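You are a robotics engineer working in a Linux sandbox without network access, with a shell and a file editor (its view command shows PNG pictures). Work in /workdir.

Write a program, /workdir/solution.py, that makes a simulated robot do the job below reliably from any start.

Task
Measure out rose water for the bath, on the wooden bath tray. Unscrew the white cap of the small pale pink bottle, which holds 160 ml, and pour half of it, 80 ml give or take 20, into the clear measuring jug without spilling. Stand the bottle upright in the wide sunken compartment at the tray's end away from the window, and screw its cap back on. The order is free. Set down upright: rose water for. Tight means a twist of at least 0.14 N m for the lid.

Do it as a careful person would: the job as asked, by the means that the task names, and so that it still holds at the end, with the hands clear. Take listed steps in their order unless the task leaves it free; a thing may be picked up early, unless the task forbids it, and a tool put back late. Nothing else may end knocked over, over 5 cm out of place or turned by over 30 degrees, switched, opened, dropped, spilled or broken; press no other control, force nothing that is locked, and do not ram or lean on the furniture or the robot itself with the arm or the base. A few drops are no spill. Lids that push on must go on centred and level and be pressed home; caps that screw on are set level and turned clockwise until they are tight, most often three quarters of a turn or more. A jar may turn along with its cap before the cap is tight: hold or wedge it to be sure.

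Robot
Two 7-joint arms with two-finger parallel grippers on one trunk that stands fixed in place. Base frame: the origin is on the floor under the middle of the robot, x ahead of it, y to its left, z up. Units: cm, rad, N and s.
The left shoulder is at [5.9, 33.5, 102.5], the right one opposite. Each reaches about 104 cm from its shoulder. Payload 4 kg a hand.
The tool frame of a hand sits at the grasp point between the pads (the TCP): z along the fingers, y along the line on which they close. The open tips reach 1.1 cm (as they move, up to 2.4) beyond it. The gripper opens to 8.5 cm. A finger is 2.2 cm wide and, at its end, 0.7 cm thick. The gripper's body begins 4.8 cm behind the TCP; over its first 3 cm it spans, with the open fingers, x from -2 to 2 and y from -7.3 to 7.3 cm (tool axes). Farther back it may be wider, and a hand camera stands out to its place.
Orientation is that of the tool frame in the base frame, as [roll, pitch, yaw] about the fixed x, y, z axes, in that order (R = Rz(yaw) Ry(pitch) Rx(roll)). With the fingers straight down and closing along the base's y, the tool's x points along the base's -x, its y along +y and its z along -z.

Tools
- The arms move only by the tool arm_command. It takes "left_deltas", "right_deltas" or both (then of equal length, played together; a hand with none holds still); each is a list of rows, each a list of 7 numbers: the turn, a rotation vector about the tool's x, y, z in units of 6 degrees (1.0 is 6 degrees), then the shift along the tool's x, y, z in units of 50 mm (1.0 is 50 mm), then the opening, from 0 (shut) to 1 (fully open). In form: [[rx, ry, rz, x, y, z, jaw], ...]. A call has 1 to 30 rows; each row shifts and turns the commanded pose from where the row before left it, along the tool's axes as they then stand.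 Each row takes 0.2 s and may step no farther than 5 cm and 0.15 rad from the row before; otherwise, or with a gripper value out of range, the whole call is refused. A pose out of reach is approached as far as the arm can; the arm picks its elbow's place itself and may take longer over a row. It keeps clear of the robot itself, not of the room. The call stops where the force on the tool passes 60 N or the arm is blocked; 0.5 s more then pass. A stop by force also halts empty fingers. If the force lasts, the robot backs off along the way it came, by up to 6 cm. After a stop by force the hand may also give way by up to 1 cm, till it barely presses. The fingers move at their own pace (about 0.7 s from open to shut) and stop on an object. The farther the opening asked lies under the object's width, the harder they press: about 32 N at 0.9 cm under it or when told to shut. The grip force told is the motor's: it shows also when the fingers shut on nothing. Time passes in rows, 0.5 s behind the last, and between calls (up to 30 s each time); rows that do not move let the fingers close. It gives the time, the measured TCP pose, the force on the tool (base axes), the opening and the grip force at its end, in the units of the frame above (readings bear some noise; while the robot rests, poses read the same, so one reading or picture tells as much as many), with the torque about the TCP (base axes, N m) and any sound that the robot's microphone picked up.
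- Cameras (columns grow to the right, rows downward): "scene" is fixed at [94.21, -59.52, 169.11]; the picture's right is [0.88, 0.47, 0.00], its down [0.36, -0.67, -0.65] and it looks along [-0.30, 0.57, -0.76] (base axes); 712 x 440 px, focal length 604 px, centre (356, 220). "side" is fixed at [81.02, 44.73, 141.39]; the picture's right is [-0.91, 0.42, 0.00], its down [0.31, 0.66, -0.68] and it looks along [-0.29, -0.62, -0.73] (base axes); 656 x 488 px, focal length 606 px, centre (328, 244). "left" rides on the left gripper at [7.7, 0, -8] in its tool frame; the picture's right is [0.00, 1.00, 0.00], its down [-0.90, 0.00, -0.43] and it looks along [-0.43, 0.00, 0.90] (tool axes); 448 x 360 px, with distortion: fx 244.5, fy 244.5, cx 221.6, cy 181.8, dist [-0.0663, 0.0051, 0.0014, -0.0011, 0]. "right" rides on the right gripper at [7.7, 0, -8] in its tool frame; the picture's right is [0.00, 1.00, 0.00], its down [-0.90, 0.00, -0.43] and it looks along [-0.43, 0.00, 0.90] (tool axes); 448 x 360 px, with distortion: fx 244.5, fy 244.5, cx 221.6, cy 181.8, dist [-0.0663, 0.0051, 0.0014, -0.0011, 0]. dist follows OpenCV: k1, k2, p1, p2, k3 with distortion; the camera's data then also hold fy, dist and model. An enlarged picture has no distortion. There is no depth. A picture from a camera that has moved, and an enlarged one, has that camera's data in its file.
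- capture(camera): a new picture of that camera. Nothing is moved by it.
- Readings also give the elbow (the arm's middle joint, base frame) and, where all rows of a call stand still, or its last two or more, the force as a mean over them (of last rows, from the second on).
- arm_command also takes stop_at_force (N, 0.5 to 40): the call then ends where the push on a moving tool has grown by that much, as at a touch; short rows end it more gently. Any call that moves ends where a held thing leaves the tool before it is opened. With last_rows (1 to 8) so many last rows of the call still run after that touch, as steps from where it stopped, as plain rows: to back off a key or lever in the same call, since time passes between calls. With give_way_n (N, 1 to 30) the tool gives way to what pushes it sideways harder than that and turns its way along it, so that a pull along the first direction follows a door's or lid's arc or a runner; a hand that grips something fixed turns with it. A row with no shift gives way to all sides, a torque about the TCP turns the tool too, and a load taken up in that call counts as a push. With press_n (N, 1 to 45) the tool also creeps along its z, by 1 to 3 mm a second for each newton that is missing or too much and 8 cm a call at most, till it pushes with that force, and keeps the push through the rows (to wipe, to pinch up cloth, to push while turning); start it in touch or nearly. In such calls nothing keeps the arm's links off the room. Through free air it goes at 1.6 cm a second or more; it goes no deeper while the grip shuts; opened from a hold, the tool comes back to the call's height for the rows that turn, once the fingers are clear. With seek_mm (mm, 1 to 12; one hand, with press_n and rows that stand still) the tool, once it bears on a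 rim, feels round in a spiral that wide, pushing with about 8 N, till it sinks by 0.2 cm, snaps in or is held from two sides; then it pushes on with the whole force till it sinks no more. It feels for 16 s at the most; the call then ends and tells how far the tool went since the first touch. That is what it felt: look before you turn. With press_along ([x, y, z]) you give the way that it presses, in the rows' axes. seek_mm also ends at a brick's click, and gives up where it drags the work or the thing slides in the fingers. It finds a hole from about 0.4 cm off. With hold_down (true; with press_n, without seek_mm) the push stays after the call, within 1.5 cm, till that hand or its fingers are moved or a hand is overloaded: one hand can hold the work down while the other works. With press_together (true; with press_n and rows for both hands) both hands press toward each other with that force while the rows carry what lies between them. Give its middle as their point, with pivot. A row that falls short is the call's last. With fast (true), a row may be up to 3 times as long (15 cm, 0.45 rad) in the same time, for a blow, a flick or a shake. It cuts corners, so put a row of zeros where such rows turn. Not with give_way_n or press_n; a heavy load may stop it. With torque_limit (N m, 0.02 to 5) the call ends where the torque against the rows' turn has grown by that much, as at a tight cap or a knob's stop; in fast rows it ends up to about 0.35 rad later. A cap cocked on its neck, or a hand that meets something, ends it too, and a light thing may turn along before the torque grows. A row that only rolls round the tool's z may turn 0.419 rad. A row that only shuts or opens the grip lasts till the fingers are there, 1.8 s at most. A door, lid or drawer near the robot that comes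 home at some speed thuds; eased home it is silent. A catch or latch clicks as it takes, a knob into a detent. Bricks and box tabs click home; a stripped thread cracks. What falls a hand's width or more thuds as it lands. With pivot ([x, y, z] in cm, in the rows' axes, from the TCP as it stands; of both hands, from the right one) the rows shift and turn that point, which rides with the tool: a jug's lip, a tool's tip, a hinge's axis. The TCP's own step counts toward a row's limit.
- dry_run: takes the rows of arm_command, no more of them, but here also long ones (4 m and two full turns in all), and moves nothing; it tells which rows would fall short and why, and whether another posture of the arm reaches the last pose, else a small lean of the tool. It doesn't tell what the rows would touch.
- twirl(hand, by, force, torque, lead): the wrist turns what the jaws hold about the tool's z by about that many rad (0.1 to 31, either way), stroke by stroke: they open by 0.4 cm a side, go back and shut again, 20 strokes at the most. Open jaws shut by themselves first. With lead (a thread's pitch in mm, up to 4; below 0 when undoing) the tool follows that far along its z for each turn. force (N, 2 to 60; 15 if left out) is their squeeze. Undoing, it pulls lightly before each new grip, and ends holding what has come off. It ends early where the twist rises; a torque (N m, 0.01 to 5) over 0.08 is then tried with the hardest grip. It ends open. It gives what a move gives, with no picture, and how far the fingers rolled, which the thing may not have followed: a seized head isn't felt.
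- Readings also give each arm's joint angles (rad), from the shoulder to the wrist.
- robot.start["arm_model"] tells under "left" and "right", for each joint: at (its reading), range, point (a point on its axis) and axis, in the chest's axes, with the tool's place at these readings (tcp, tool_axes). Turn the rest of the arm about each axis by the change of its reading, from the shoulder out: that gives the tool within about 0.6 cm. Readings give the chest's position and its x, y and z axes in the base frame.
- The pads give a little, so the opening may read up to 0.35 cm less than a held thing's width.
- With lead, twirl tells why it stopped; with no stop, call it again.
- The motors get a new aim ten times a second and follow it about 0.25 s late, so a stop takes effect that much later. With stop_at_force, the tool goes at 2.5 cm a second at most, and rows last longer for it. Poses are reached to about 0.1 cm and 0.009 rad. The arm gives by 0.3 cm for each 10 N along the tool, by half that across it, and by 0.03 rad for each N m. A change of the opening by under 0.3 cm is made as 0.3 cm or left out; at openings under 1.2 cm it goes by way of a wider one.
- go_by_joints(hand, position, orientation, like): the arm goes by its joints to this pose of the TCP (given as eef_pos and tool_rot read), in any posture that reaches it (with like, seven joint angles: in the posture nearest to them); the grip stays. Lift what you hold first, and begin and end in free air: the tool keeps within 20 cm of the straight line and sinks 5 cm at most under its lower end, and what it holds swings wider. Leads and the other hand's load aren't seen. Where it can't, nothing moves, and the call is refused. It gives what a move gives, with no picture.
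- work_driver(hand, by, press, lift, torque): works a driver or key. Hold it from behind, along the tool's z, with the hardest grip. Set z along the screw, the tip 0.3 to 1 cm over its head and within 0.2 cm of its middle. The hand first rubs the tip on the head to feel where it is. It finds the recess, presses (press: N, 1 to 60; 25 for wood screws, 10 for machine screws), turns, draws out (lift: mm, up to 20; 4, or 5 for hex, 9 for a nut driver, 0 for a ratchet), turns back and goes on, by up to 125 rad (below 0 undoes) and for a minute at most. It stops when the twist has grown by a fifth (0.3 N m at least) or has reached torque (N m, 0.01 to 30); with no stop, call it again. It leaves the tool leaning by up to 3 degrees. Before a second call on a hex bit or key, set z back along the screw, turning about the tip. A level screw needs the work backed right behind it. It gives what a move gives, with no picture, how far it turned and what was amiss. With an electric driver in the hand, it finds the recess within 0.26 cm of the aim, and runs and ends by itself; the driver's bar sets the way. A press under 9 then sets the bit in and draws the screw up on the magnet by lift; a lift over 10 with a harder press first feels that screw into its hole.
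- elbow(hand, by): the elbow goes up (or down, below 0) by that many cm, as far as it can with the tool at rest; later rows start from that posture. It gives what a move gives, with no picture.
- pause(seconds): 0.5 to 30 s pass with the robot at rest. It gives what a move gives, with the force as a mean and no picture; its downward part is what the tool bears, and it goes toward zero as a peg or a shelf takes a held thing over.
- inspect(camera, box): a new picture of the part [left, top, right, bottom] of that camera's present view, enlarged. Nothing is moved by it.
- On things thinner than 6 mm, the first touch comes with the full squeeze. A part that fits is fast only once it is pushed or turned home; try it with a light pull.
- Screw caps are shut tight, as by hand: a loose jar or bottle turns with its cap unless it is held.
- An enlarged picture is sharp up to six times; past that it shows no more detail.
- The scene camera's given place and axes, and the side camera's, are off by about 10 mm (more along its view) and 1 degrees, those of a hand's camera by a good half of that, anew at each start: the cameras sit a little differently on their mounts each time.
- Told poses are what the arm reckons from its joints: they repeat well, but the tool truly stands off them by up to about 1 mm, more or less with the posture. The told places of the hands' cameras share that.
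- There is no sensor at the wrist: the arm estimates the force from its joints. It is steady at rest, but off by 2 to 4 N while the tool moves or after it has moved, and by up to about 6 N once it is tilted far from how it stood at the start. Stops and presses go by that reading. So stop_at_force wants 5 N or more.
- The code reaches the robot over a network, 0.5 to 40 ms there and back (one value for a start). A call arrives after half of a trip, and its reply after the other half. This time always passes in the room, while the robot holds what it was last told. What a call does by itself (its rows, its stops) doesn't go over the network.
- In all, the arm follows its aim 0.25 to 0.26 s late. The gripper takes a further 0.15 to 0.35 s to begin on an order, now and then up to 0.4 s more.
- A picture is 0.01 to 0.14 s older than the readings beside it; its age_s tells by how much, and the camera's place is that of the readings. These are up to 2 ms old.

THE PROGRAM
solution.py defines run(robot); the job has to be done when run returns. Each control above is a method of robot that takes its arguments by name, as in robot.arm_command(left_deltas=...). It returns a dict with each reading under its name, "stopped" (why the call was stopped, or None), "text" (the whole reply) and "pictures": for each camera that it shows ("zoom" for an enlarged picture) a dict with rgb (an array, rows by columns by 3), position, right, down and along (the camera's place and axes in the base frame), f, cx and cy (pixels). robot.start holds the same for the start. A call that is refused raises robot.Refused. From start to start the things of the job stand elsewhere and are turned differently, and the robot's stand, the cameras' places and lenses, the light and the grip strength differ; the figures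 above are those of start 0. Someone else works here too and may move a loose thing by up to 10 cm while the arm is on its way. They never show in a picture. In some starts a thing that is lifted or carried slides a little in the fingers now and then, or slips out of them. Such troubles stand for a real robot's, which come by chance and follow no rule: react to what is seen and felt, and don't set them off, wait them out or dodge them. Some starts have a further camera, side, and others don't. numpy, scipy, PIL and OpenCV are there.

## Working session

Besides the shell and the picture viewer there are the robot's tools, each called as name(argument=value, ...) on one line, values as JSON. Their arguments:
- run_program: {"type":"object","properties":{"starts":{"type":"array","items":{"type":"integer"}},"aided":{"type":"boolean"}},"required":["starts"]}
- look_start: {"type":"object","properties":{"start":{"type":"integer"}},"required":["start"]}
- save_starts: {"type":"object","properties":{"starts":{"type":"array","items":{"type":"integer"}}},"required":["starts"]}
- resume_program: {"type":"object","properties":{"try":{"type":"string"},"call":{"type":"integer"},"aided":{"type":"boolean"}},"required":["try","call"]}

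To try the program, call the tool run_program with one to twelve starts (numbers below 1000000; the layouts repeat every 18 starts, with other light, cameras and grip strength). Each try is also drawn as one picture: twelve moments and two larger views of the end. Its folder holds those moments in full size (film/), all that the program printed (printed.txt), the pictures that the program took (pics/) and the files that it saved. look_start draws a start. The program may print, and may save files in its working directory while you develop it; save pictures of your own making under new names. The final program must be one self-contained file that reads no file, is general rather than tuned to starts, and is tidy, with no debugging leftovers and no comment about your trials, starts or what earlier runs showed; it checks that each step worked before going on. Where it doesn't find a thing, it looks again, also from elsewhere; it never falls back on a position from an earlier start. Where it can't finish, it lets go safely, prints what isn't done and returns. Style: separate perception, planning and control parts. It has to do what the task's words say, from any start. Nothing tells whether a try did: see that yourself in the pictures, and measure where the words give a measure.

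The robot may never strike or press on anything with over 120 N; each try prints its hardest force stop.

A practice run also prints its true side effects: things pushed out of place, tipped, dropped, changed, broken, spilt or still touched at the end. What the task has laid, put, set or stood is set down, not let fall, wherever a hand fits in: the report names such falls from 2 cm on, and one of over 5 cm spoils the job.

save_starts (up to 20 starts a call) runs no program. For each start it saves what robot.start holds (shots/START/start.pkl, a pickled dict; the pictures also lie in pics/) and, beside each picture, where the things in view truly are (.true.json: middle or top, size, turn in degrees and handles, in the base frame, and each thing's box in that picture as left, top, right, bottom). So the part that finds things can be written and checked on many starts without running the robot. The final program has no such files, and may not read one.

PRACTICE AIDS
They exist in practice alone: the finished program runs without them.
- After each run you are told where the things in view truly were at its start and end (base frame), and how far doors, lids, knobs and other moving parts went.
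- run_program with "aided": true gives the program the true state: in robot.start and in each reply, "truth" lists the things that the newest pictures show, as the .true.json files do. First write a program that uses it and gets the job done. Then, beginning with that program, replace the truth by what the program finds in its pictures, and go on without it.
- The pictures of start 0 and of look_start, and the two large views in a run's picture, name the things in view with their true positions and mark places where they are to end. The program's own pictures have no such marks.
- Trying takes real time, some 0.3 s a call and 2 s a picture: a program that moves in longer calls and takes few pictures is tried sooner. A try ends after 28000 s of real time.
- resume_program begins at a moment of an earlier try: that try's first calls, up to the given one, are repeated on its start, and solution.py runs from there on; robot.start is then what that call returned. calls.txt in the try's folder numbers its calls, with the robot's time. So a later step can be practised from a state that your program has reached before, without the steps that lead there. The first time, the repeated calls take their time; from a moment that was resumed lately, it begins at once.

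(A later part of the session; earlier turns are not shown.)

run_program(starts=[114,45,109,34,35,36,37,38], aided=true)

```text
start 114: the program ran to its end; ended at 233 s after 110 calls; force stops 0; side effects: none; picture: runs/022_start114/film.png
truly, at the start (base frame, cm): rose water bottle middle [76.8, -7.0, 66.2], turned 140.0 degrees; measuring jug middle [81.2, 6.0, 64.6], turned 0.0 degrees; bath tray's end compartment top [68.0, 1.0, 57.0], turned -90.0 degrees; lid middle [76.8, -7.0, 73.1], turned 140.0 degrees
truly, at the end (base frame, cm): rose water bottle middle [67.2, 0.7, 64.4], turned 135.0 degrees; measuring jug middle [81.2, 6.0, 64.6], turned 0.0 degrees; bath tray's end compartment top [68.0, 1.0, 57.0], turned -90.0 degrees; lid middle [67.2, 0.7, 71.3], turned 156.0 degrees; strawberry middle [92.4, -2.4, 60.3], turned 70.0 degrees; bunch of grapes middle [93.8, 1.7, 60.9], turned -80.0 degrees; cheese slice middle [94.5, -6.3, 60.6], turned -78.0 degrees; cheese slice middle [94.5, -6.1, 60.2], turned -83.0 degrees; snack plate middle [94.8, -1.2, 59.8], turned -90.0 degrees; strawberry middle [97.0, -1.4, 60.3], turned -78.0 degrees
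truly, parts that move: wire book rest turns from 0 (shut) to 35 (open) degrees: -0 at the start, -0 to -0 on the way, -0 at the end
Done.

start 45: the program ran to its end; ended at 224 s after 99 calls; force stops 0; side effects: none; picture: runs/022_start45/film.png
truly, at the start (base frame, cm): rose water bottle middle [85.6, -10.2, 66.2], turned -80.0 degrees; measuring jug middle [86.2, 1.0, 64.6], turned 0.0 degrees; bath tray's end compartment top [73.0, -4.0, 57.0], turned -90.0 degrees; lid middle [85.6, -10.2, 73.1], turned -80.0 degrees
truly, at the end (base frame, cm): rose water bottle middle [72.7, 0.7, 64.4], turned -75.0 degrees; measuring jug middle [86.2, 1.0, 64.6], turned 0.0 degrees; bath tray's end compartment top [73.0, -4.0, 57.0], turned -90.0 degrees; lid middle [72.7, 0.7, 71.4], turned -67.0 degrees; strawberry middle [97.4, -7.4, 60.3], turned 70.0 degrees; bunch of grapes middle [98.8, -3.3, 60.9], turned -80.0 degrees; cheese slice middle [99.5, -11.3, 60.6], turned -78.0 degrees; cheese slice middle [99.5, -11.1, 60.2], turned -83.0 degrees; snack plate middle [99.8, -6.2, 59.8], turned -90.0 degrees; strawberry middle [102.0, -6.4, 60.3], turned -78.0 degrees
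truly, parts that move: wire book rest turns from 0 (shut) to 35 (open) degrees: -0 at the start, -0 to -0 on the way, -0 at the end
Done.

start 109: the program ran to its end; ended at 206 s after 98 calls; force stops 0; side effects: none; picture: runs/022_start109/film.png
truly, at the start (base frame, cm): rose water bottle middle [82.4, -3.0, 66.2], turned -166.0 degrees; measuring jug middle [86.2, 6.0, 64.6], turned 0.0 degrees; bath tray's end compartment top [73.0, 1.0, 57.0], turned -90.0 degrees
truly, at the end (base frame, cm): rose water bottle middle [72.2, 5.7, 64.4], turned -178.0 degrees; measuring jug middle [86.2, 6.0, 64.6], turned 0.0 degrees; bath tray's end compartment top [73.0, 1.0, 57.0], turned -90.0 degrees; lid middle [72.2, 5.7, 71.3], turned -170.0 degrees; strawberry middle [97.4, -2.4, 60.3], turned 70.0 degrees; bunch of grapes middle [98.8, 1.7, 60.9], turned -80.0 degrees; cheese slice middle [99.5, -6.3, 60.6], turned -78.0 degrees; cheese slice middle [99.5, -6.1, 60.2], turned -83.0 degrees; snack plate middle [99.8, -1.2, 59.8], turned -90.0 degrees; strawberry middle [102.0, -1.4, 60.3], turned -78.0 degrees
truly, parts that move: wire book rest turns from 0 (shut) to 35 (open) degrees: -0 at the start, -0 to -0 on the way, -0 at the end
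Done.

start 34: the program ran to its end; ended at 387 s after 171 calls; force stops 0; side effects: rose water tipped; spilled 63 ml or g; something was spilt; picture: runs/022_start34/film.png
truly, at the start (base frame, cm): rose water bottle middle [72.2, -1.4, 66.2], turned 106.0 degrees; measuring jug middle [76.2, 11.0, 64.6], turned 0.0 degrees; bath tray's end compartment top [63.0, 6.0, 57.0], turned -90.0 degrees; lid middle [72.2, -1.4, 73.1], turned 106.0 degrees
truly, at the end (base frame, cm): rose water bottle middle [56.5, 2.6, 61.6], turned 106.0 degrees; measuring jug middle [76.2, 11.0, 64.6], turned 0.0 degrees; bath tray's end compartment top [63.0, 6.0, 57.0], turned -90.0 degrees; lid middle [63.8, 15.1, 57.8], turned -21.0 degrees; bunch of grapes middle [88.8, 6.7, 60.9], turned -80.0 degrees; strawberry middle [87.4, 2.6, 60.3], turned 70.0 degrees; snack plate middle [89.8, 3.8, 59.8], turned -90.0 degrees; cheese slice middle [89.5, -1.3, 60.6], turned -78.0 degrees; cheese slice middle [89.5, -1.1, 60.2], turned -83.0 degrees; strawberry middle [92.0, 3.6, 60.3], turned -78.0 degrees; chocolate bar middle [95.5, 2.7, 60.4], turned -101.0 degrees; crumpled wrapper middle [97.8, 13.6, 59.9], turned -80.0 degrees; bath tray middle [94.4, 6.0, 58.0], turned -90.0 degrees; orange slice middle [104.6, 7.5, 73.3], turned -96.0 degrees; crumpled tissue middle [100.4, 9.1, 60.4], turned -20.0 degrees; wine glass middle [106.2, 7.6, 69.7], turned -90.0 degrees
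truly, parts that move: wire book rest turns from 0 (shut) to 35 (open) degrees: -0 at the start, -0 to -0 on the way, -0 at the end
Trouble: the bottle was not found standing on the tray
Trouble: the bottle was not found standing on the tray
Not done: pouring half of the rose water; standing the bottle; screwing the cap on tight

start 35: the program ran to its end; ended at 279 s after 136 calls; force stops 0; side effects: none; picture: runs/022_start35/film.png
truly, at the start (base frame, cm): rose water bottle middle [76.8, -11.5, 66.2], turned 59.0 degrees; measuring jug middle [81.2, 1.0, 64.6], turned 0.0 degrees; bath tray's end compartment top [68.0, -4.0, 57.0], turned -90.0 degrees; lid middle [76.8, -11.5, 73.1], turned 59.0 degrees
truly, at the end (base frame, cm): rose water bottle middle [67.8, -3.0, 64.4], turned 46.0 degrees; measuring jug middle [81.2, 1.0, 64.6], turned 0.0 degrees; bath tray's end compartment top [68.0, -4.0, 57.0], turned -90.0 degrees; lid middle [67.8, -3.0, 71.3], turned 66.0 degrees; strawberry middle [92.4, -7.4, 60.3], turned 70.0 degrees; bunch of grapes middle [93.8, -3.3, 60.9], turned -80.0 degrees; cheese slice middle [94.5, -11.3, 60.6], turned -78.0 degrees; cheese slice middle [94.5, -11.1, 60.2], turned -83.0 degrees; snack plate middle [94.8, -6.2, 59.8], turned -90.0 degrees; strawberry middle [97.0, -6.4, 60.3], turned -78.0 degrees
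truly, parts that move: wire book rest turns from 0 (shut) to 35 (open) degrees: -0 at the start, -0 to -0 on the way, -0 at the end
Done.

start 36: the program ran to its end; ended at 211 s after 98 calls; force stops 0; side effects: none; picture: runs/022_start36/film.png
truly, at the start (base frame, cm): rose water bottle middle [76.2, -3.7, 66.2], turned 140.0 degrees; measuring jug middle [81.2, 6.0, 64.6], turned 0.0 degrees; bath tray's end compartment top [68.0, 1.0, 57.0], turned -90.0 degrees
truly, at the end (base frame, cm): rose water bottle middle [67.7, 0.7, 64.4], turned 134.0 degrees; measuring jug middle [81.2, 6.0, 64.6], turned 0.0 degrees; bath tray's end compartment top [68.0, 1.0, 57.0], turned -90.0 degrees; lid middle [67.7, 0.7, 71.4], turned 151.0 degrees; strawberry middle [92.4, -2.4, 60.3], turned 70.0 degrees; bunch of grapes middle [93.8, 1.7, 60.9], turned -80.0 degrees; cheese slice middle [94.5, -6.3, 60.6], turned -78.0 degrees; cheese slice middle [94.5, -6.1, 60.2], turned -83.0 degrees; snack plate middle [94.8, -1.2, 59.8], turned -90.0 degrees; strawberry middle [97.0, -1.4, 60.3], turned -78.0 degrees
truly, parts that move: wire book rest turns from 0 (shut) to 35 (open) degrees: -0 at the start, -0 to -0 on the way, -0 at the end
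Done.

start 37: the program ran to its end; ended at 277 s after 135 calls; force stops 0; side effects: none; picture: runs/022_start37/film.png
truly, at the start (base frame, cm): rose water bottle middle [82.4, -3.0, 66.2], turned -166.0 degrees; measuring jug middle [86.2, 6.0, 64.6], turned 0.0 degrees; bath tray's end compartment top [73.0, 1.0, 57.0], turned -90.0 degrees; lid middle [82.4, -3.0, 73.1], turned -166.0 degrees
truly, at the end (base frame, cm): rose water bottle middle [72.6, 6.0, 64.4], turned -165.0 degrees; measuring jug middle [86.2, 6.0, 64.6], turned 0.0 degrees; bath tray's end compartment top [73.0, 1.0, 57.0], turned -90.0 degrees; lid middle [72.6, 6.0, 71.3], turned -157.0 degrees; strawberry middle [97.4, -2.4, 60.3], turned 70.0 degrees; bunch of grapes middle [98.8, 1.7, 60.9], turned -80.0 degrees; cheese slice middle [99.5, -6.3, 60.6], turned -78.0 degrees; cheese slice middle [99.5, -6.1, 60.2], turned -83.0 degrees; snack plate middle [99.8, -1.2, 59.8], turned -90.0 degrees; strawberry middle [102.0, -1.4, 60.3], turned -78.0 degrees
truly, parts that move: wire book rest turns from 0 (shut) to 35 (open) degrees: -0 at the start, -0 to -0 on the way, -0 at the end
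Done.

start 38: the program ran to its end; ended at 211 s after 98 calls; force stops 0; side effects: none; picture: runs/022_start38/film.png
truly, at the start (base frame, cm): rose water bottle middle [77.6, -5.1, 66.2], turned -40.0 degrees; measuring jug middle [81.2, 6.0, 64.6], turned 0.0 degrees; bath tray's end compartment top [68.0, 1.0, 57.0], turned -90.0 degrees; lid middle [77.6, -5.1, 73.1], turned -40.0 degrees
truly, at the end (base frame, cm): rose water bottle middle [67.5, 0.7, 64.4], turned -45.0 degrees; measuring jug middle [81.2, 6.0, 64.6], turned 0.0 degrees; bath tray's end compartment top [68.0, 1.0, 57.0], turned -90.0 degrees; lid middle [67.5, 0.7, 71.3], turned -25.0 degrees; strawberry middle [92.4, -2.4, 60.3], turned 70.0 degrees; bunch of grapes middle [93.8, 1.7, 60.9], turned -80.0 degrees; cheese slice middle [94.5, -6.3, 60.6], turned -78.0 degrees; cheese slice middle [94.5, -6.1, 60.2], turned -83.0 degrees; snack plate middle [94.8, -1.2, 59.8], turned -90.0 degrees; strawberry middle [97.0, -1.4, 60.3], turned -78.0 degrees
truly, parts that move: wire book rest turns from 0 (shut) to 35 (open) degrees: -0 at the start, -0 to -0 on the way, -0 at the end
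Done.
```

```bash
cd /workdir; ls; ls runs | tail -20; python3 dev/events.py '022_*'; wc -l dev/sol.py
```

```text
__pycache__
dev
pics
runs
shots
solution.py
start0
020_start110
020_start111
020_start112
020_start113
020_start114
020_start115
020_start116
020_start117
020_start118
020_start119
021_start109
021_start114
022_start109
022_start114
022_start34
022_start35
022_start36
022_start37
022_start38
022_start45
022_start34 171 calls ml ['162'] rolled ['-5.4']
      59 re_out>pour>lift_to>bring slide [ 1.5  0.9 -4.2] tilt 0>4
      60 _out>pour>set_down>grip>stay ['heard: thud']
      65 RING 0.29 REJECTED
      82 RING_AFAR 0.20 REJECTED
      97 RING_AFAR 0.20 REJECTED
      112 RING_AFAR 0.20 REJECTED
      PRINT Trouble: the bottle was not found standing on the tray
      114 RING 0.30 REJECTED
      131 RING_AFAR 0.20 REJECTED
      146 RING_AFAR 0.20 REJECTED
      161 RING_AFAR 0.20 REJECTED
      PRINT Trouble: the bottle was not found standing on the tray
      164 RING 0.29 REJECTED
      168 release_cap>lay_down cap slide 1.7>1.3 tilt 58
      PRINT Not done: pouring half of the rose water; standing the bottle; screwing the cap on tight
022_start35 136 calls ml ['162', '82'] rolled ['-4.8', '4.74']
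      56 measure_out>pour>swing cap slide 1.7>1.3 tilt 29
      59 asure_out>pour>lift_to>bring ['stopped in row 5 (right hand): the held thing left the tool; the commande
      66 JUG 0.33 REJECTED
      118 screw_on>swing cap slide 1.4>1.0 tilt 0
      123 press/seek
022_start36 98 calls ml ['162', '86'] rolled ['-5.0', '4.74']
      56 measure_out>pour>swing cap slide 1.6>1.1 tilt 30
      83 screw_on>set_on_neck>move cap slide 0.9>0.5 tilt 1
      84 screw_on>set_on_neck>move cap slide 0.5>0.2 tilt 1
      86 press/seek
022_start37 135 calls ml ['162', '83'] rolled ['-5.0', '4.74']
      59 asure_out>pour>lift_to>bring ['stopped in row 6 (right hand): the held thing left the tool; the commande
      66 JUG 0.33 REJECTED
      96 re_out>pour>lift_to>bring slide [-0.1 -0.  -0.4] tilt 1>1
      123 press/seek
022_start38 98 calls ml ['162', '87'] rolled ['-5.0', '4.74']
      86 press/seek
022_start45 99 calls ml ['163', '85'] rolled ['-4.8', '4.31']
      86 press/seek
022_start109 98 calls ml ['162', '78'] rolled ['-4.8', '4.74']
      86 press/seek
022_start114 110 calls ml ['162', '83'] rolled ['-5.0', '4.74']
      57 re_out>pour>lift_to>bring slide [ 0.1  0.  -1.9] tilt 0>1
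      70 re_out>pour>lift_to>bring slide [-0.1 -0.  -0.5] tilt 1>2
      78 measure_out>pour>bring slide [-0.1 -0.1 -0.3] tilt 2>2
      79 pour>set_down>lower>bring slide [-0.3 -0.1 -0.4] tilt 2>2
      97 press/seek
1242 dev/sol.py
```

```bash
cd /workdir; sed -n 1,420p dev/sol.py
```

```text
"""Pours half of the rose water into the measuring jug and stands the closed bottle in the tray's end compartment.

The right hand holds the bottle from the side and the left hand works the cap from above. Things are found by
matching their outlines in the hand cameras' pictures. Units: cm, rad, N and ml; places are in the base frame.
"""

from dataclasses import dataclass, field, replace

import cv2
import numpy as np
from scipy.optimize import least_squares
from scipy.spatial.transform import Rotation

UP = np.array([0.0, 0.0, 1.0])

# The job
FULL_ML = 160.0
POUR_ML = 80.0
ALLOWED_ML = 20.0
CAP_TORQUE = 0.3

# The bottle; heights are counted from its foot
BOTTLE_RADIUS = 2.4
LABEL_TOP = 9.0
RING_HEIGHT = 13.0
LIP_HEIGHT = 14.8
CAP_HEIGHT = 15.1
BORE_HEIGHTS = (0.3, 9.6, 10.3, 12.6, LIP_HEIGHT)
BORE_RADII = (2.26, 2.26, 2.2, 1.0, 1.0)
THREAD_LEAD_MM = 3.0
BODY_WIDTHS = (4.3, 4.95)
CAP_WIDTHS = (2.3, 3.1)

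# The jug and the tray
JUG_HEIGHT = 11.6
JUG_RADIUS = 4.75
BOARD_HEIGHT = 1.8
COMPARTMENT_HALF_LENGTH = 3.6
COMPARTMENT_HALF_WIDTH = 8.5

# The hands
FULL_OPENING = 8.5
CAMERA_PLACE = np.array([7.7, 0.0, -8.0])
CAMERA_SIGHT = np.array([-0.43, 0.0, 0.903])
GRIP_HEIGHT = 7.7
GRIP_PITCH = np.radians(7)
WORK_AZIMUTH = np.radians(30)
BODY_OPENING = 6.6
CAP_OPENING = 4.8
CAP_GRIP_DEPTH = 0.85
STANDOFF = 12.0
CARRY_HEIGHT = BOARD_HEIGHT + 2.0


class Unfinished(Exception):
    """A step failed and could not be put right."""


def unit(vectors):
    return vectors / (np.linalg.norm(vectors, axis=-1, keepdims=True) + 1e-12)


def turn(vector):
    return Rotation.from_rotvec(vector).as_matrix()


def heading(azimuth):
    return np.array([np.cos(azimuth), np.sin(azimuth), 0.0])


def flat(vector):
    return vector * np.array([1.0, 1.0, 0.0])


# ======================================================================================================
# Perception
# ======================================================================================================


class View:
    """One picture with its camera; `mount` corrects the told place (cm and rad, in the camera's axes)."""

    def __init__(self, picture, mount=np.zeros(6)):
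        self.rgb = picture["rgb"]
        self.focal = np.array([picture["f"], picture.get("fy", picture["f"])])
        self.centre = np.array([picture["cx"], picture["cy"]]) - 0.5
        self.dist = np.array(picture.get("dist", np.zeros(5)), float)
        self.told_position = np.array(picture["position"], float)
        told = np.column_stack([picture["right"], picture["down"], picture["along"]])
        self.told_axes = Rotation.from_matrix(told).as_matrix()
        self.remount(mount)
        self._slopes = {}

    def remount(self, mount):
        self.position = self.told_position + self.told_axes @ mount[:3]
        self.axes = self.told_axes @ turn(mount[3:])

    def project(self, points):
        local = (points - self.position) @ self.axes
        depth = np.maximum(local[..., 2], 0.5)
        x, y = local[..., 0] / depth, local[..., 1] / depth
        k1, k2, p1, p2, _ = self.dist
        r2 = np.minimum(x * x + y * y, 2.5)
        gain = 1 + k1 * r2 + k2 * r2 * r2
        bent = np.stack([x * gain + 2 * p1 * x * y + p2 * (r2 + 2 * x * x),
                         y * gain + p1 * (r2 + 2 * y * y) + 2 * p2 * x * y], -1)
        return bent * self.focal + self.centre

    def camera_rays(self, pixels):
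        matrix = np.array([[self.focal[0], 0, self.centre[0]], [0, self.focal[1], self.centre[1]], [0, 0, 1]])
        ideal = cv2.undistortPoints(np.asarray(pixels, float).reshape(-1, 1, 2), matrix, self.dist)[:, 0]
        return unit(np.column_stack([ideal, np.ones(len(ideal))]))

    def slopes(self, blur):
        """Change of log colour across one blur width: rows x columns x (3 along u, 3 along v)."""
        if blur not in self._slopes:
            floor = np.float32(0.08 * np.percentile(self.rgb, 95) + 0.1)
            image = cv2.GaussianBlur(np.log(self.rgb.astype(np.float32) + floor), (0, 0), blur)
            along_v, along_u = np.gradient(image, axis=(0, 1))
            self._slopes[blur] = np.concatenate([along_u, along_v], -1) * np.float32(2.5 * np.hypot(blur, 0.7))
        return self._slopes[blur]

    def edge_support(self, points, tangents, sides, blur, knee):
        """0 to 1 for each outline point. sides: 1 if the line's left is brighter, -1 if darker, 0 if either."""
        pixels = self.project(points)
        ahead = unit(self.project(points + 0.02 * tangents) - pixels).astype(np.float32)
        slopes = sample(self.slopes(blur), pixels)
        across = slopes[..., :3] * ahead[..., 1:] - slopes[..., 3:] * ahead[..., :1]
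        along = slopes[..., :3] * ahead[..., :1] + slopes[..., 3:] * ahead[..., 1:]
        step = np.where(sides == 0, np.sqrt((across ** 2).mean(-1)), sides * across.mean(-1))
        step = np.maximum(step - np.sqrt((along ** 2).mean(-1)), 0)
        return step / (step + knee)


def sample(image, pixels):
    """Bilinear values at the pixels; zero outside the picture."""
    rows, columns = image.shape[:2]
    u, v = pixels[..., 0], pixels[..., 1]
    inside = (u >= 0) & (v >= 0) & (u < columns - 1) & (v < rows - 1)
    u, v = np.where(inside, u, 0), np.where(inside, v, 0)
    i, j = v.astype(int), u.astype(int)
    a, b = (v - i).astype(np.float32)[..., None], (u - j).astype(np.float32)[..., None]
    top = image[i, j] * (1 - b) + image[i, j + 1] * b
    bottom = image[i + 1, j] * (1 - b) + image[i + 1, j + 1] * b
    return (top * (1 - a) + bottom * a) * inside[..., None]


def landmarks(view):
    """Rays to the picture's distinct spots and their descriptors, leaving out the hand's own open fingers."""
    grey = cv2.cvtColor(view.rgb, cv2.COLOR_RGB2GRAY).astype(np.float32)
    grey = (255 * np.sqrt(grey / (np.percentile(grey, 99.5) + 1)).clip(0, 1)).astype(np.uint8)
    rows, columns = grey.shape
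    mask = np.full(grey.shape, 255, np.uint8)
    finger = np.array([[0, 0.75], [0.245, 0.54], [0.37, 0.6], [0.335, 1], [0, 1]])
    for corners in (finger, finger * [-1, 1] + [1, 0]):
        cv2.fillPoly(mask, [np.int32(corners * [columns, rows])], 0)
    mask[int(0.93 * rows):] = 0
    detector = cv2.SIFT_create(1500, contrastThreshold=0.012, enable_precise_upscale=True)
    spots, descriptors = detector.detectAndCompute(grey, mask)
    if len(spots) < 2:
        return None
    rays = view.camera_rays([spot.pt for spot in spots])
    return rays, np.sqrt(descriptors / descriptors.sum(1, keepdims=True))


def ray_gap(first, second, first_rays, second_rays):
    """The angle by which each pair of rays from two views misses each other."""
    baseline = second.position - first.position
    second_rays = second_rays @ second.axes.T
    first_normals, second_normals = np.cross(baseline, first_rays @ first.axes.T), np.cross(baseline, second_rays)
    size = np.sqrt((first_normals ** 2).sum(1) + (second_normals ** 2).sum(1)) + 1e-9
    return (first_normals * second_rays).sum(1) / size


def calibrate_mount(views):
    """How a hand camera truly sits on its mount: rays to the same spots must meet. Corrects the views too."""
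    seen = [(view, *marks) for view in views if (marks := landmarks(view))]
    pairs = []
    for index, (first, first_rays, first_marks) in enumerate(seen):
        for second, second_rays, second_marks in seen[:index]:
            likeness = first_marks @ second_marks.T
            partner = likeness.argmax(1)
            unlike = np.sqrt(np.maximum(2 - 2 * np.partition(likeness, -2, axis=1)[:, -2:], 0))
            good = (likeness.argmax(0)[partner] == np.arange(len(partner))) & (unlike[:, 1] < 0.85 * unlike[:, 0])
            good &= np.abs(ray_gap(first, second, first_rays, second_rays[partner])) < 0.06
            pairs.append((first, second, first_rays[good], second_rays[partner[good]]))
    spread = np.array([1, 1, 1, 0.02, 0.02, 0.02])

    def residuals(mount, noise):
        for view in views:
            view.remount(mount)
        gaps = np.concatenate([ray_gap(*pair) for pair in pairs] + [np.zeros(1)]) / noise
        return np.concatenate([np.sign(gaps) * np.sqrt(np.log1p(gaps ** 2)), mount / spread])

    mount = np.zeros(6)
    for noise in (0.02, 0.008, 0.003, 0.0015):
        mount = least_squares(residuals, mount, args=(noise,), x_scale=spread).x
    for view in views:
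        view.remount(mount)
    return mount


@dataclass
class RoundOutline:
    """The outline of a round thing; a guess is the point of its axis at height 0.

    arcs: (height, radius, first and last degree from the side that faces the eye, points, side)
    walls: (lower height and radius, upper height and radius, points, side)
    knee: the step in log brightness that counts as half an edge
    enough: the support from which the thing counts as seen
    lean: the turn from upright to how it stands
    """

    arcs: list
    walls: list
    knee: float
    enough: float
    lean: np.ndarray = field(default_factory=lambda: np.eye(3))

    def __call__(self, guesses, eye):
        sight = (eye - guesses) @ self.lean
        distance = np.linalg.norm(sight[:, :2], axis=1, keepdims=True) + 1e-6
        front = (flat(sight) / distance)[:, None]
        flank = np.cross(UP, front)
        points, tangents, sides = [], [], []

        def add(height, radius, angle, forward, rise, spread, side):
            outward = np.cos(angle)[..., None] * front + np.sin(angle)[..., None] * flank
            points.append(height[..., None] * UP + radius[..., None] * outward)
            tangents.append(forward * np.cross(UP, outward) + rise * UP + spread * outward)
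            sides.append(np.full(len(height), side))

        for height, radius, first, last, count, side in self.arcs:
            angle = np.radians(spaced(first, last, count))
            add(np.full(count, height), np.full(count, radius), angle[None], 1, 0, 0, side)
        for (low, low_radius), (high, high_radius), count, side in self.walls:
            flare = (high_radius - low_radius) / (high - low)
            height, radius = spaced(low, high, count), spaced(low_radius, high_radius, count)
            angle = np.arccos(np.clip((radius + flare * (sight[:, 2:] - height)) / distance, -1, 1))
            for sense in (1, -1):
                add(height, radius, sense * angle, 0, sense, sense * flare, side)
        points, tangents = (np.concatenate(vectors, 1) @ self.lean.T for vectors in (points, tangents))
        return guesses[:, None] + points, tangents, np.concatenate(sides)


@dataclass
class SwingingOutline:
    """A round outline that swings about a pivot; a guess is its offset from the pivot when upright, and the angle."""

    outline: RoundOutline
    pivot: np.ndarray
    hinge: np.ndarray

    def __post_init__(self):
        self.knee, self.enough = self.outline.knee, self.outline.enough

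    def __call__(self, guesses, eye):
        back = turn(-guesses[:, 3:] * self.hinge)
        points, tangents, sides = self.outline(guesses[:, :3], back @ (eye - self.pivot))
        return self.pivot + points @ back, tangents @ back, sides


@dataclass
class StraightOutline:
    """The outline of a level thing with straight edges; a guess is its origin and its yaw.

    edges: (degrees that it faces, distance from the origin, first and last cm along it, points, side,
            its height as seen from within, and as seen from without)
    """

    edges: list
    knee: float
    enough: float

    def __call__(self, guesses, eye):
        points, tangents, sides = [], [], []
        for facing, distance, first, last, count, side, from_within, from_without in self.edges:
            yaw = guesses[:, 3] + np.radians(facing)
            outward = np.column_stack([np.cos(yaw), np.sin(yaw), np.zeros(len(yaw))])
            forward = np.cross(UP, outward)[:, None]
            middle = guesses[:, :3] + distance * outward
            outside = ((eye - middle) * outward).sum(1, keepdims=True) > 0
            middle = middle + UP * np.where(outside, from_without, from_within)
            points.append(middle[:, None] + spaced(first, last, count)[:, None] * forward)
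            tangents.append(np.repeat(forward, count, 1))
            sides.append(np.full(count, side))
        return np.concatenate(points, 1), np.concatenate(tangents, 1), np.concatenate(sides)


# The tray's origin is the middle of the compartment's floor; the jug's is its foot; the cap's is its top.
TRAY_RIM = [(-90, 11.45, -8.5, 20, 16, -1, 2.5, -1), (90, 11.45, -20, 8.5, 16, -1, 2.5, -1),
            (180, 8.7, -11.4, 11.4, 16, -1, 2.5, -1)]
TRAY_BARS = [(180, 7.55, -10, 10, 10, -1, 2.5, 2.5), (180, 5.2, -9, 9, 10, 1, 2.5, 2.5),
             (180, 4.1, -9, 9, 10, -1, 2.5, 2.5)]
TRAY_AFAR = StraightOutline(TRAY_RIM, knee=0.4, enough=0.42)
TRAY = StraightOutline(TRAY_RIM + TRAY_BARS, knee=0.3, enough=0.38)
JUG = RoundOutline([(JUG_HEIGHT, JUG_RADIUS, 0, 360, 32, 0), (0.2, 3.8, -80, 80, 12, 1)],
                   [((0.5, 3.85), (11.4, JUG_RADIUS), 10, 0)], knee=0.15, enough=0.42)
CAP_AFAR = RoundOutline([(0, 1.38, 90, 270, 14, 1), (-1.6, 1.4, -80, 80, 10, 1)],
                        [((-1.5, 1.4), (-0.1, 1.4), 2, 1)], knee=0.25, enough=0.35)
RING_AFAR = RoundOutline([(0, 1.39, 0, 360, 24, 1), (0.1, 1.1, -90, 90, 10, -1)], [], knee=0.2, enough=0.35)
CAP = RoundOutline([(-0.03, 1.35, 95, 265, 16, 0), (-1.6, 1.36, -80, 80, 14, 1)],
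                   [((-1.5, 1.38), (-0.15, 1.38), 8, 0)], knee=0.15, enough=0.45)
CAP_AT_ANY_LEAN = RoundOutline([(-0.05, 1.38, 0, 360, 32, 1), (-1.6, 1.36, -70, 70, 8, 1)],
                               [((-1.5, 1.38), (-0.15, 1.38), 3, 1)], knee=0.15, enough=0.3)
RING = RoundOutline([(-0.1, 1.39, -85, 85, 20, 1), (0.05, 1.39, 85, 125, 4, 1), (0.05, 1.39, -125, -85, 4, 1),
                     (0.1, 1.13, -75, 75, 12, -1)],
                    [((0.3, 1.1), (1.7, 1.1), 4, 0), ((-2.5, 2.3), (-0.5, 1.22), 6, 0)], knee=0.12, enough=0.4)


def spaced(first, last, count):
    return first + (last - first) * (np.arange(count) + 0.5) / count


def lattice(counts):
    """All whole-number points that lie no farther from zero than the counts."""
    lines = [np.arange(-count, count + 1.0) for count in np.floor(np.asarray(counts) + 1e-6)]
    return np.stack(np.meshgrid(*lines, indexing="ij"), -1).reshape(-1, len(lines))


def support(views, outline, guesses, blur):
    """The mean edge support of each guess over all views."""
    scores = np.zeros(len(guesses))
    for first in range(0, len(guesses), 1500):
        part = slice(first, first + 1500)
        for view in views:
            scores[part] += view.edge_support(*outline(guesses[part], view.position), blur, outline.knee).mean(1)
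    return scores / len(views)


def search(views, outline, centre, reach, grain, axes, blurs=(2, 1)):
    """The best supported place of an outline in a box, or None if even that is too weak.

    The box has the half sizes `reach` along `axes`. Guesses are spread over it in the steps that are the columns
    of `grain`; the leading ones then climb to their summits, in a blurred picture first and a sharp one last.
    """
    def score(cells, blur):
        offsets = cells @ grain.T
        inside = (np.abs(offsets) <= np.add(reach, 1e-6)).all(1)
        scores = np.full(len(cells), -1.0)
        scores[inside] = support(views, outline, centre + offsets[inside] @ axes.T, blur)
        return scores

    def climb(cell, size, blur):
        moves = lattice(np.ones(len(cell)))
        for stride in size / np.array([1, 2, 4, 8]):
            for _ in range(8):
                scores = score(cell + stride * moves, blur)
                if scores.max() <= scores[len(moves) // 2]:
                    break
                cell = cell + stride * moves[scores.argmax()]
        return cell, scores.max()

    cells = lattice(np.abs(np.linalg.inv(grain)) @ reach)
    coarse = score(cells, blurs[0])
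    summits = []
    while len(summits) < 6 and coarse.max() >= 0:
        cell = cells[coarse.argmax()]
        coarse[(np.abs(cells - cell) <= 2).all(1)] = -1
        summits.append(climb(climb(cell, 0.5, blurs[0])[0], 0.25, blurs[1]))
    cell, best = max(summits, key=lambda summit: summit[1])
    return centre + axes @ grain @ cell if best >= outline.enough else None


@dataclass
class Tray:
    """The tray's end compartment: the middle of its floor, and the way that the tray runs."""

    centre: np.ndarray
    yaw: float

    @property
    def axes(self):
        return turn(self.yaw * UP)

    def point(self, along, across, height=0.0):
        return self.centre + self.axes @ np.array([along, across, height])

    def local(self, point):
        return (point - self.centre) @ self.axes

    def sunken_at(self, point):
        along, across, _ = np.abs(self.local(point))
        return along < COMPARTMENT_HALF_LENGTH - 1.2 and across < COMPARTMENT_HALF_WIDTH - 1.2

    def ground_under(self, point):
        along, across, _ = self.local(point)
        return self.point(along, across, 0 if abs(along) < COMPARTMENT_HALF_LENGTH else BOARD_HEIGHT)


def find_tray_afar(views):
    """The tray's near end, roughly, anywhere within the arms' reach ahead of the robot."""
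    found = search(views, TRAY_AFAR, np.array([66.0, 0, 57, 0]), [24, 24, 4, 0.25],
                   np.diag([1.5, 1.5, 3, 0.08]), np.eye(4), blurs=(4, 2))
    return None if found is None else Tray(found[:3], found[3])


def find_tray(views, rough):
    found = search(views, TRAY, np.append(rough.centre, rough.yaw), [3, 2.1, 3, 0.06],
                   np.diag([0.5, 0.7, 1, 0.03]), np.eye(4))
    return None if found is None else Tray(found[:3], found[3])


def find_jug(views, tray):
    """The foot of the jug, anywhere on the tray's near part."""
    return search(views, JUG, tray.point(12, 0, BOARD_HEIGHT), [18, 12, 1.2], np.diag([0.6, 0.6, 1]), tray.axes)


def shows_jug(view, foot, enough):
    """Whether a single view shows the jug within 2 cm of its place."""
    found = search([view], replace(JUG, enough=enough), foot, [2, 2, 0.9], np.diag([0.6, 0.6, 0.9]), np.eye(3))
    return found is not None


def find_bottle(views, tray, closed):
    """The foot of the standing bottle, anywhere on the tray's near part, going by its cap or its neck ring."""
    outline, height = (CAP_AFAR, CAP_HEIGHT) if closed else (RING_AFAR, RING_HEIGHT)
    centre = tray.point(10, 0, height + BOARD_HEIGHT / 2)
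    found = search(views, outline, centre, [18, 12, 2.0], np.diag([0.5, 0.5, BOARD_HEIGHT / 2]), tray.axes)
    return None if found is None else found - height * UP
```

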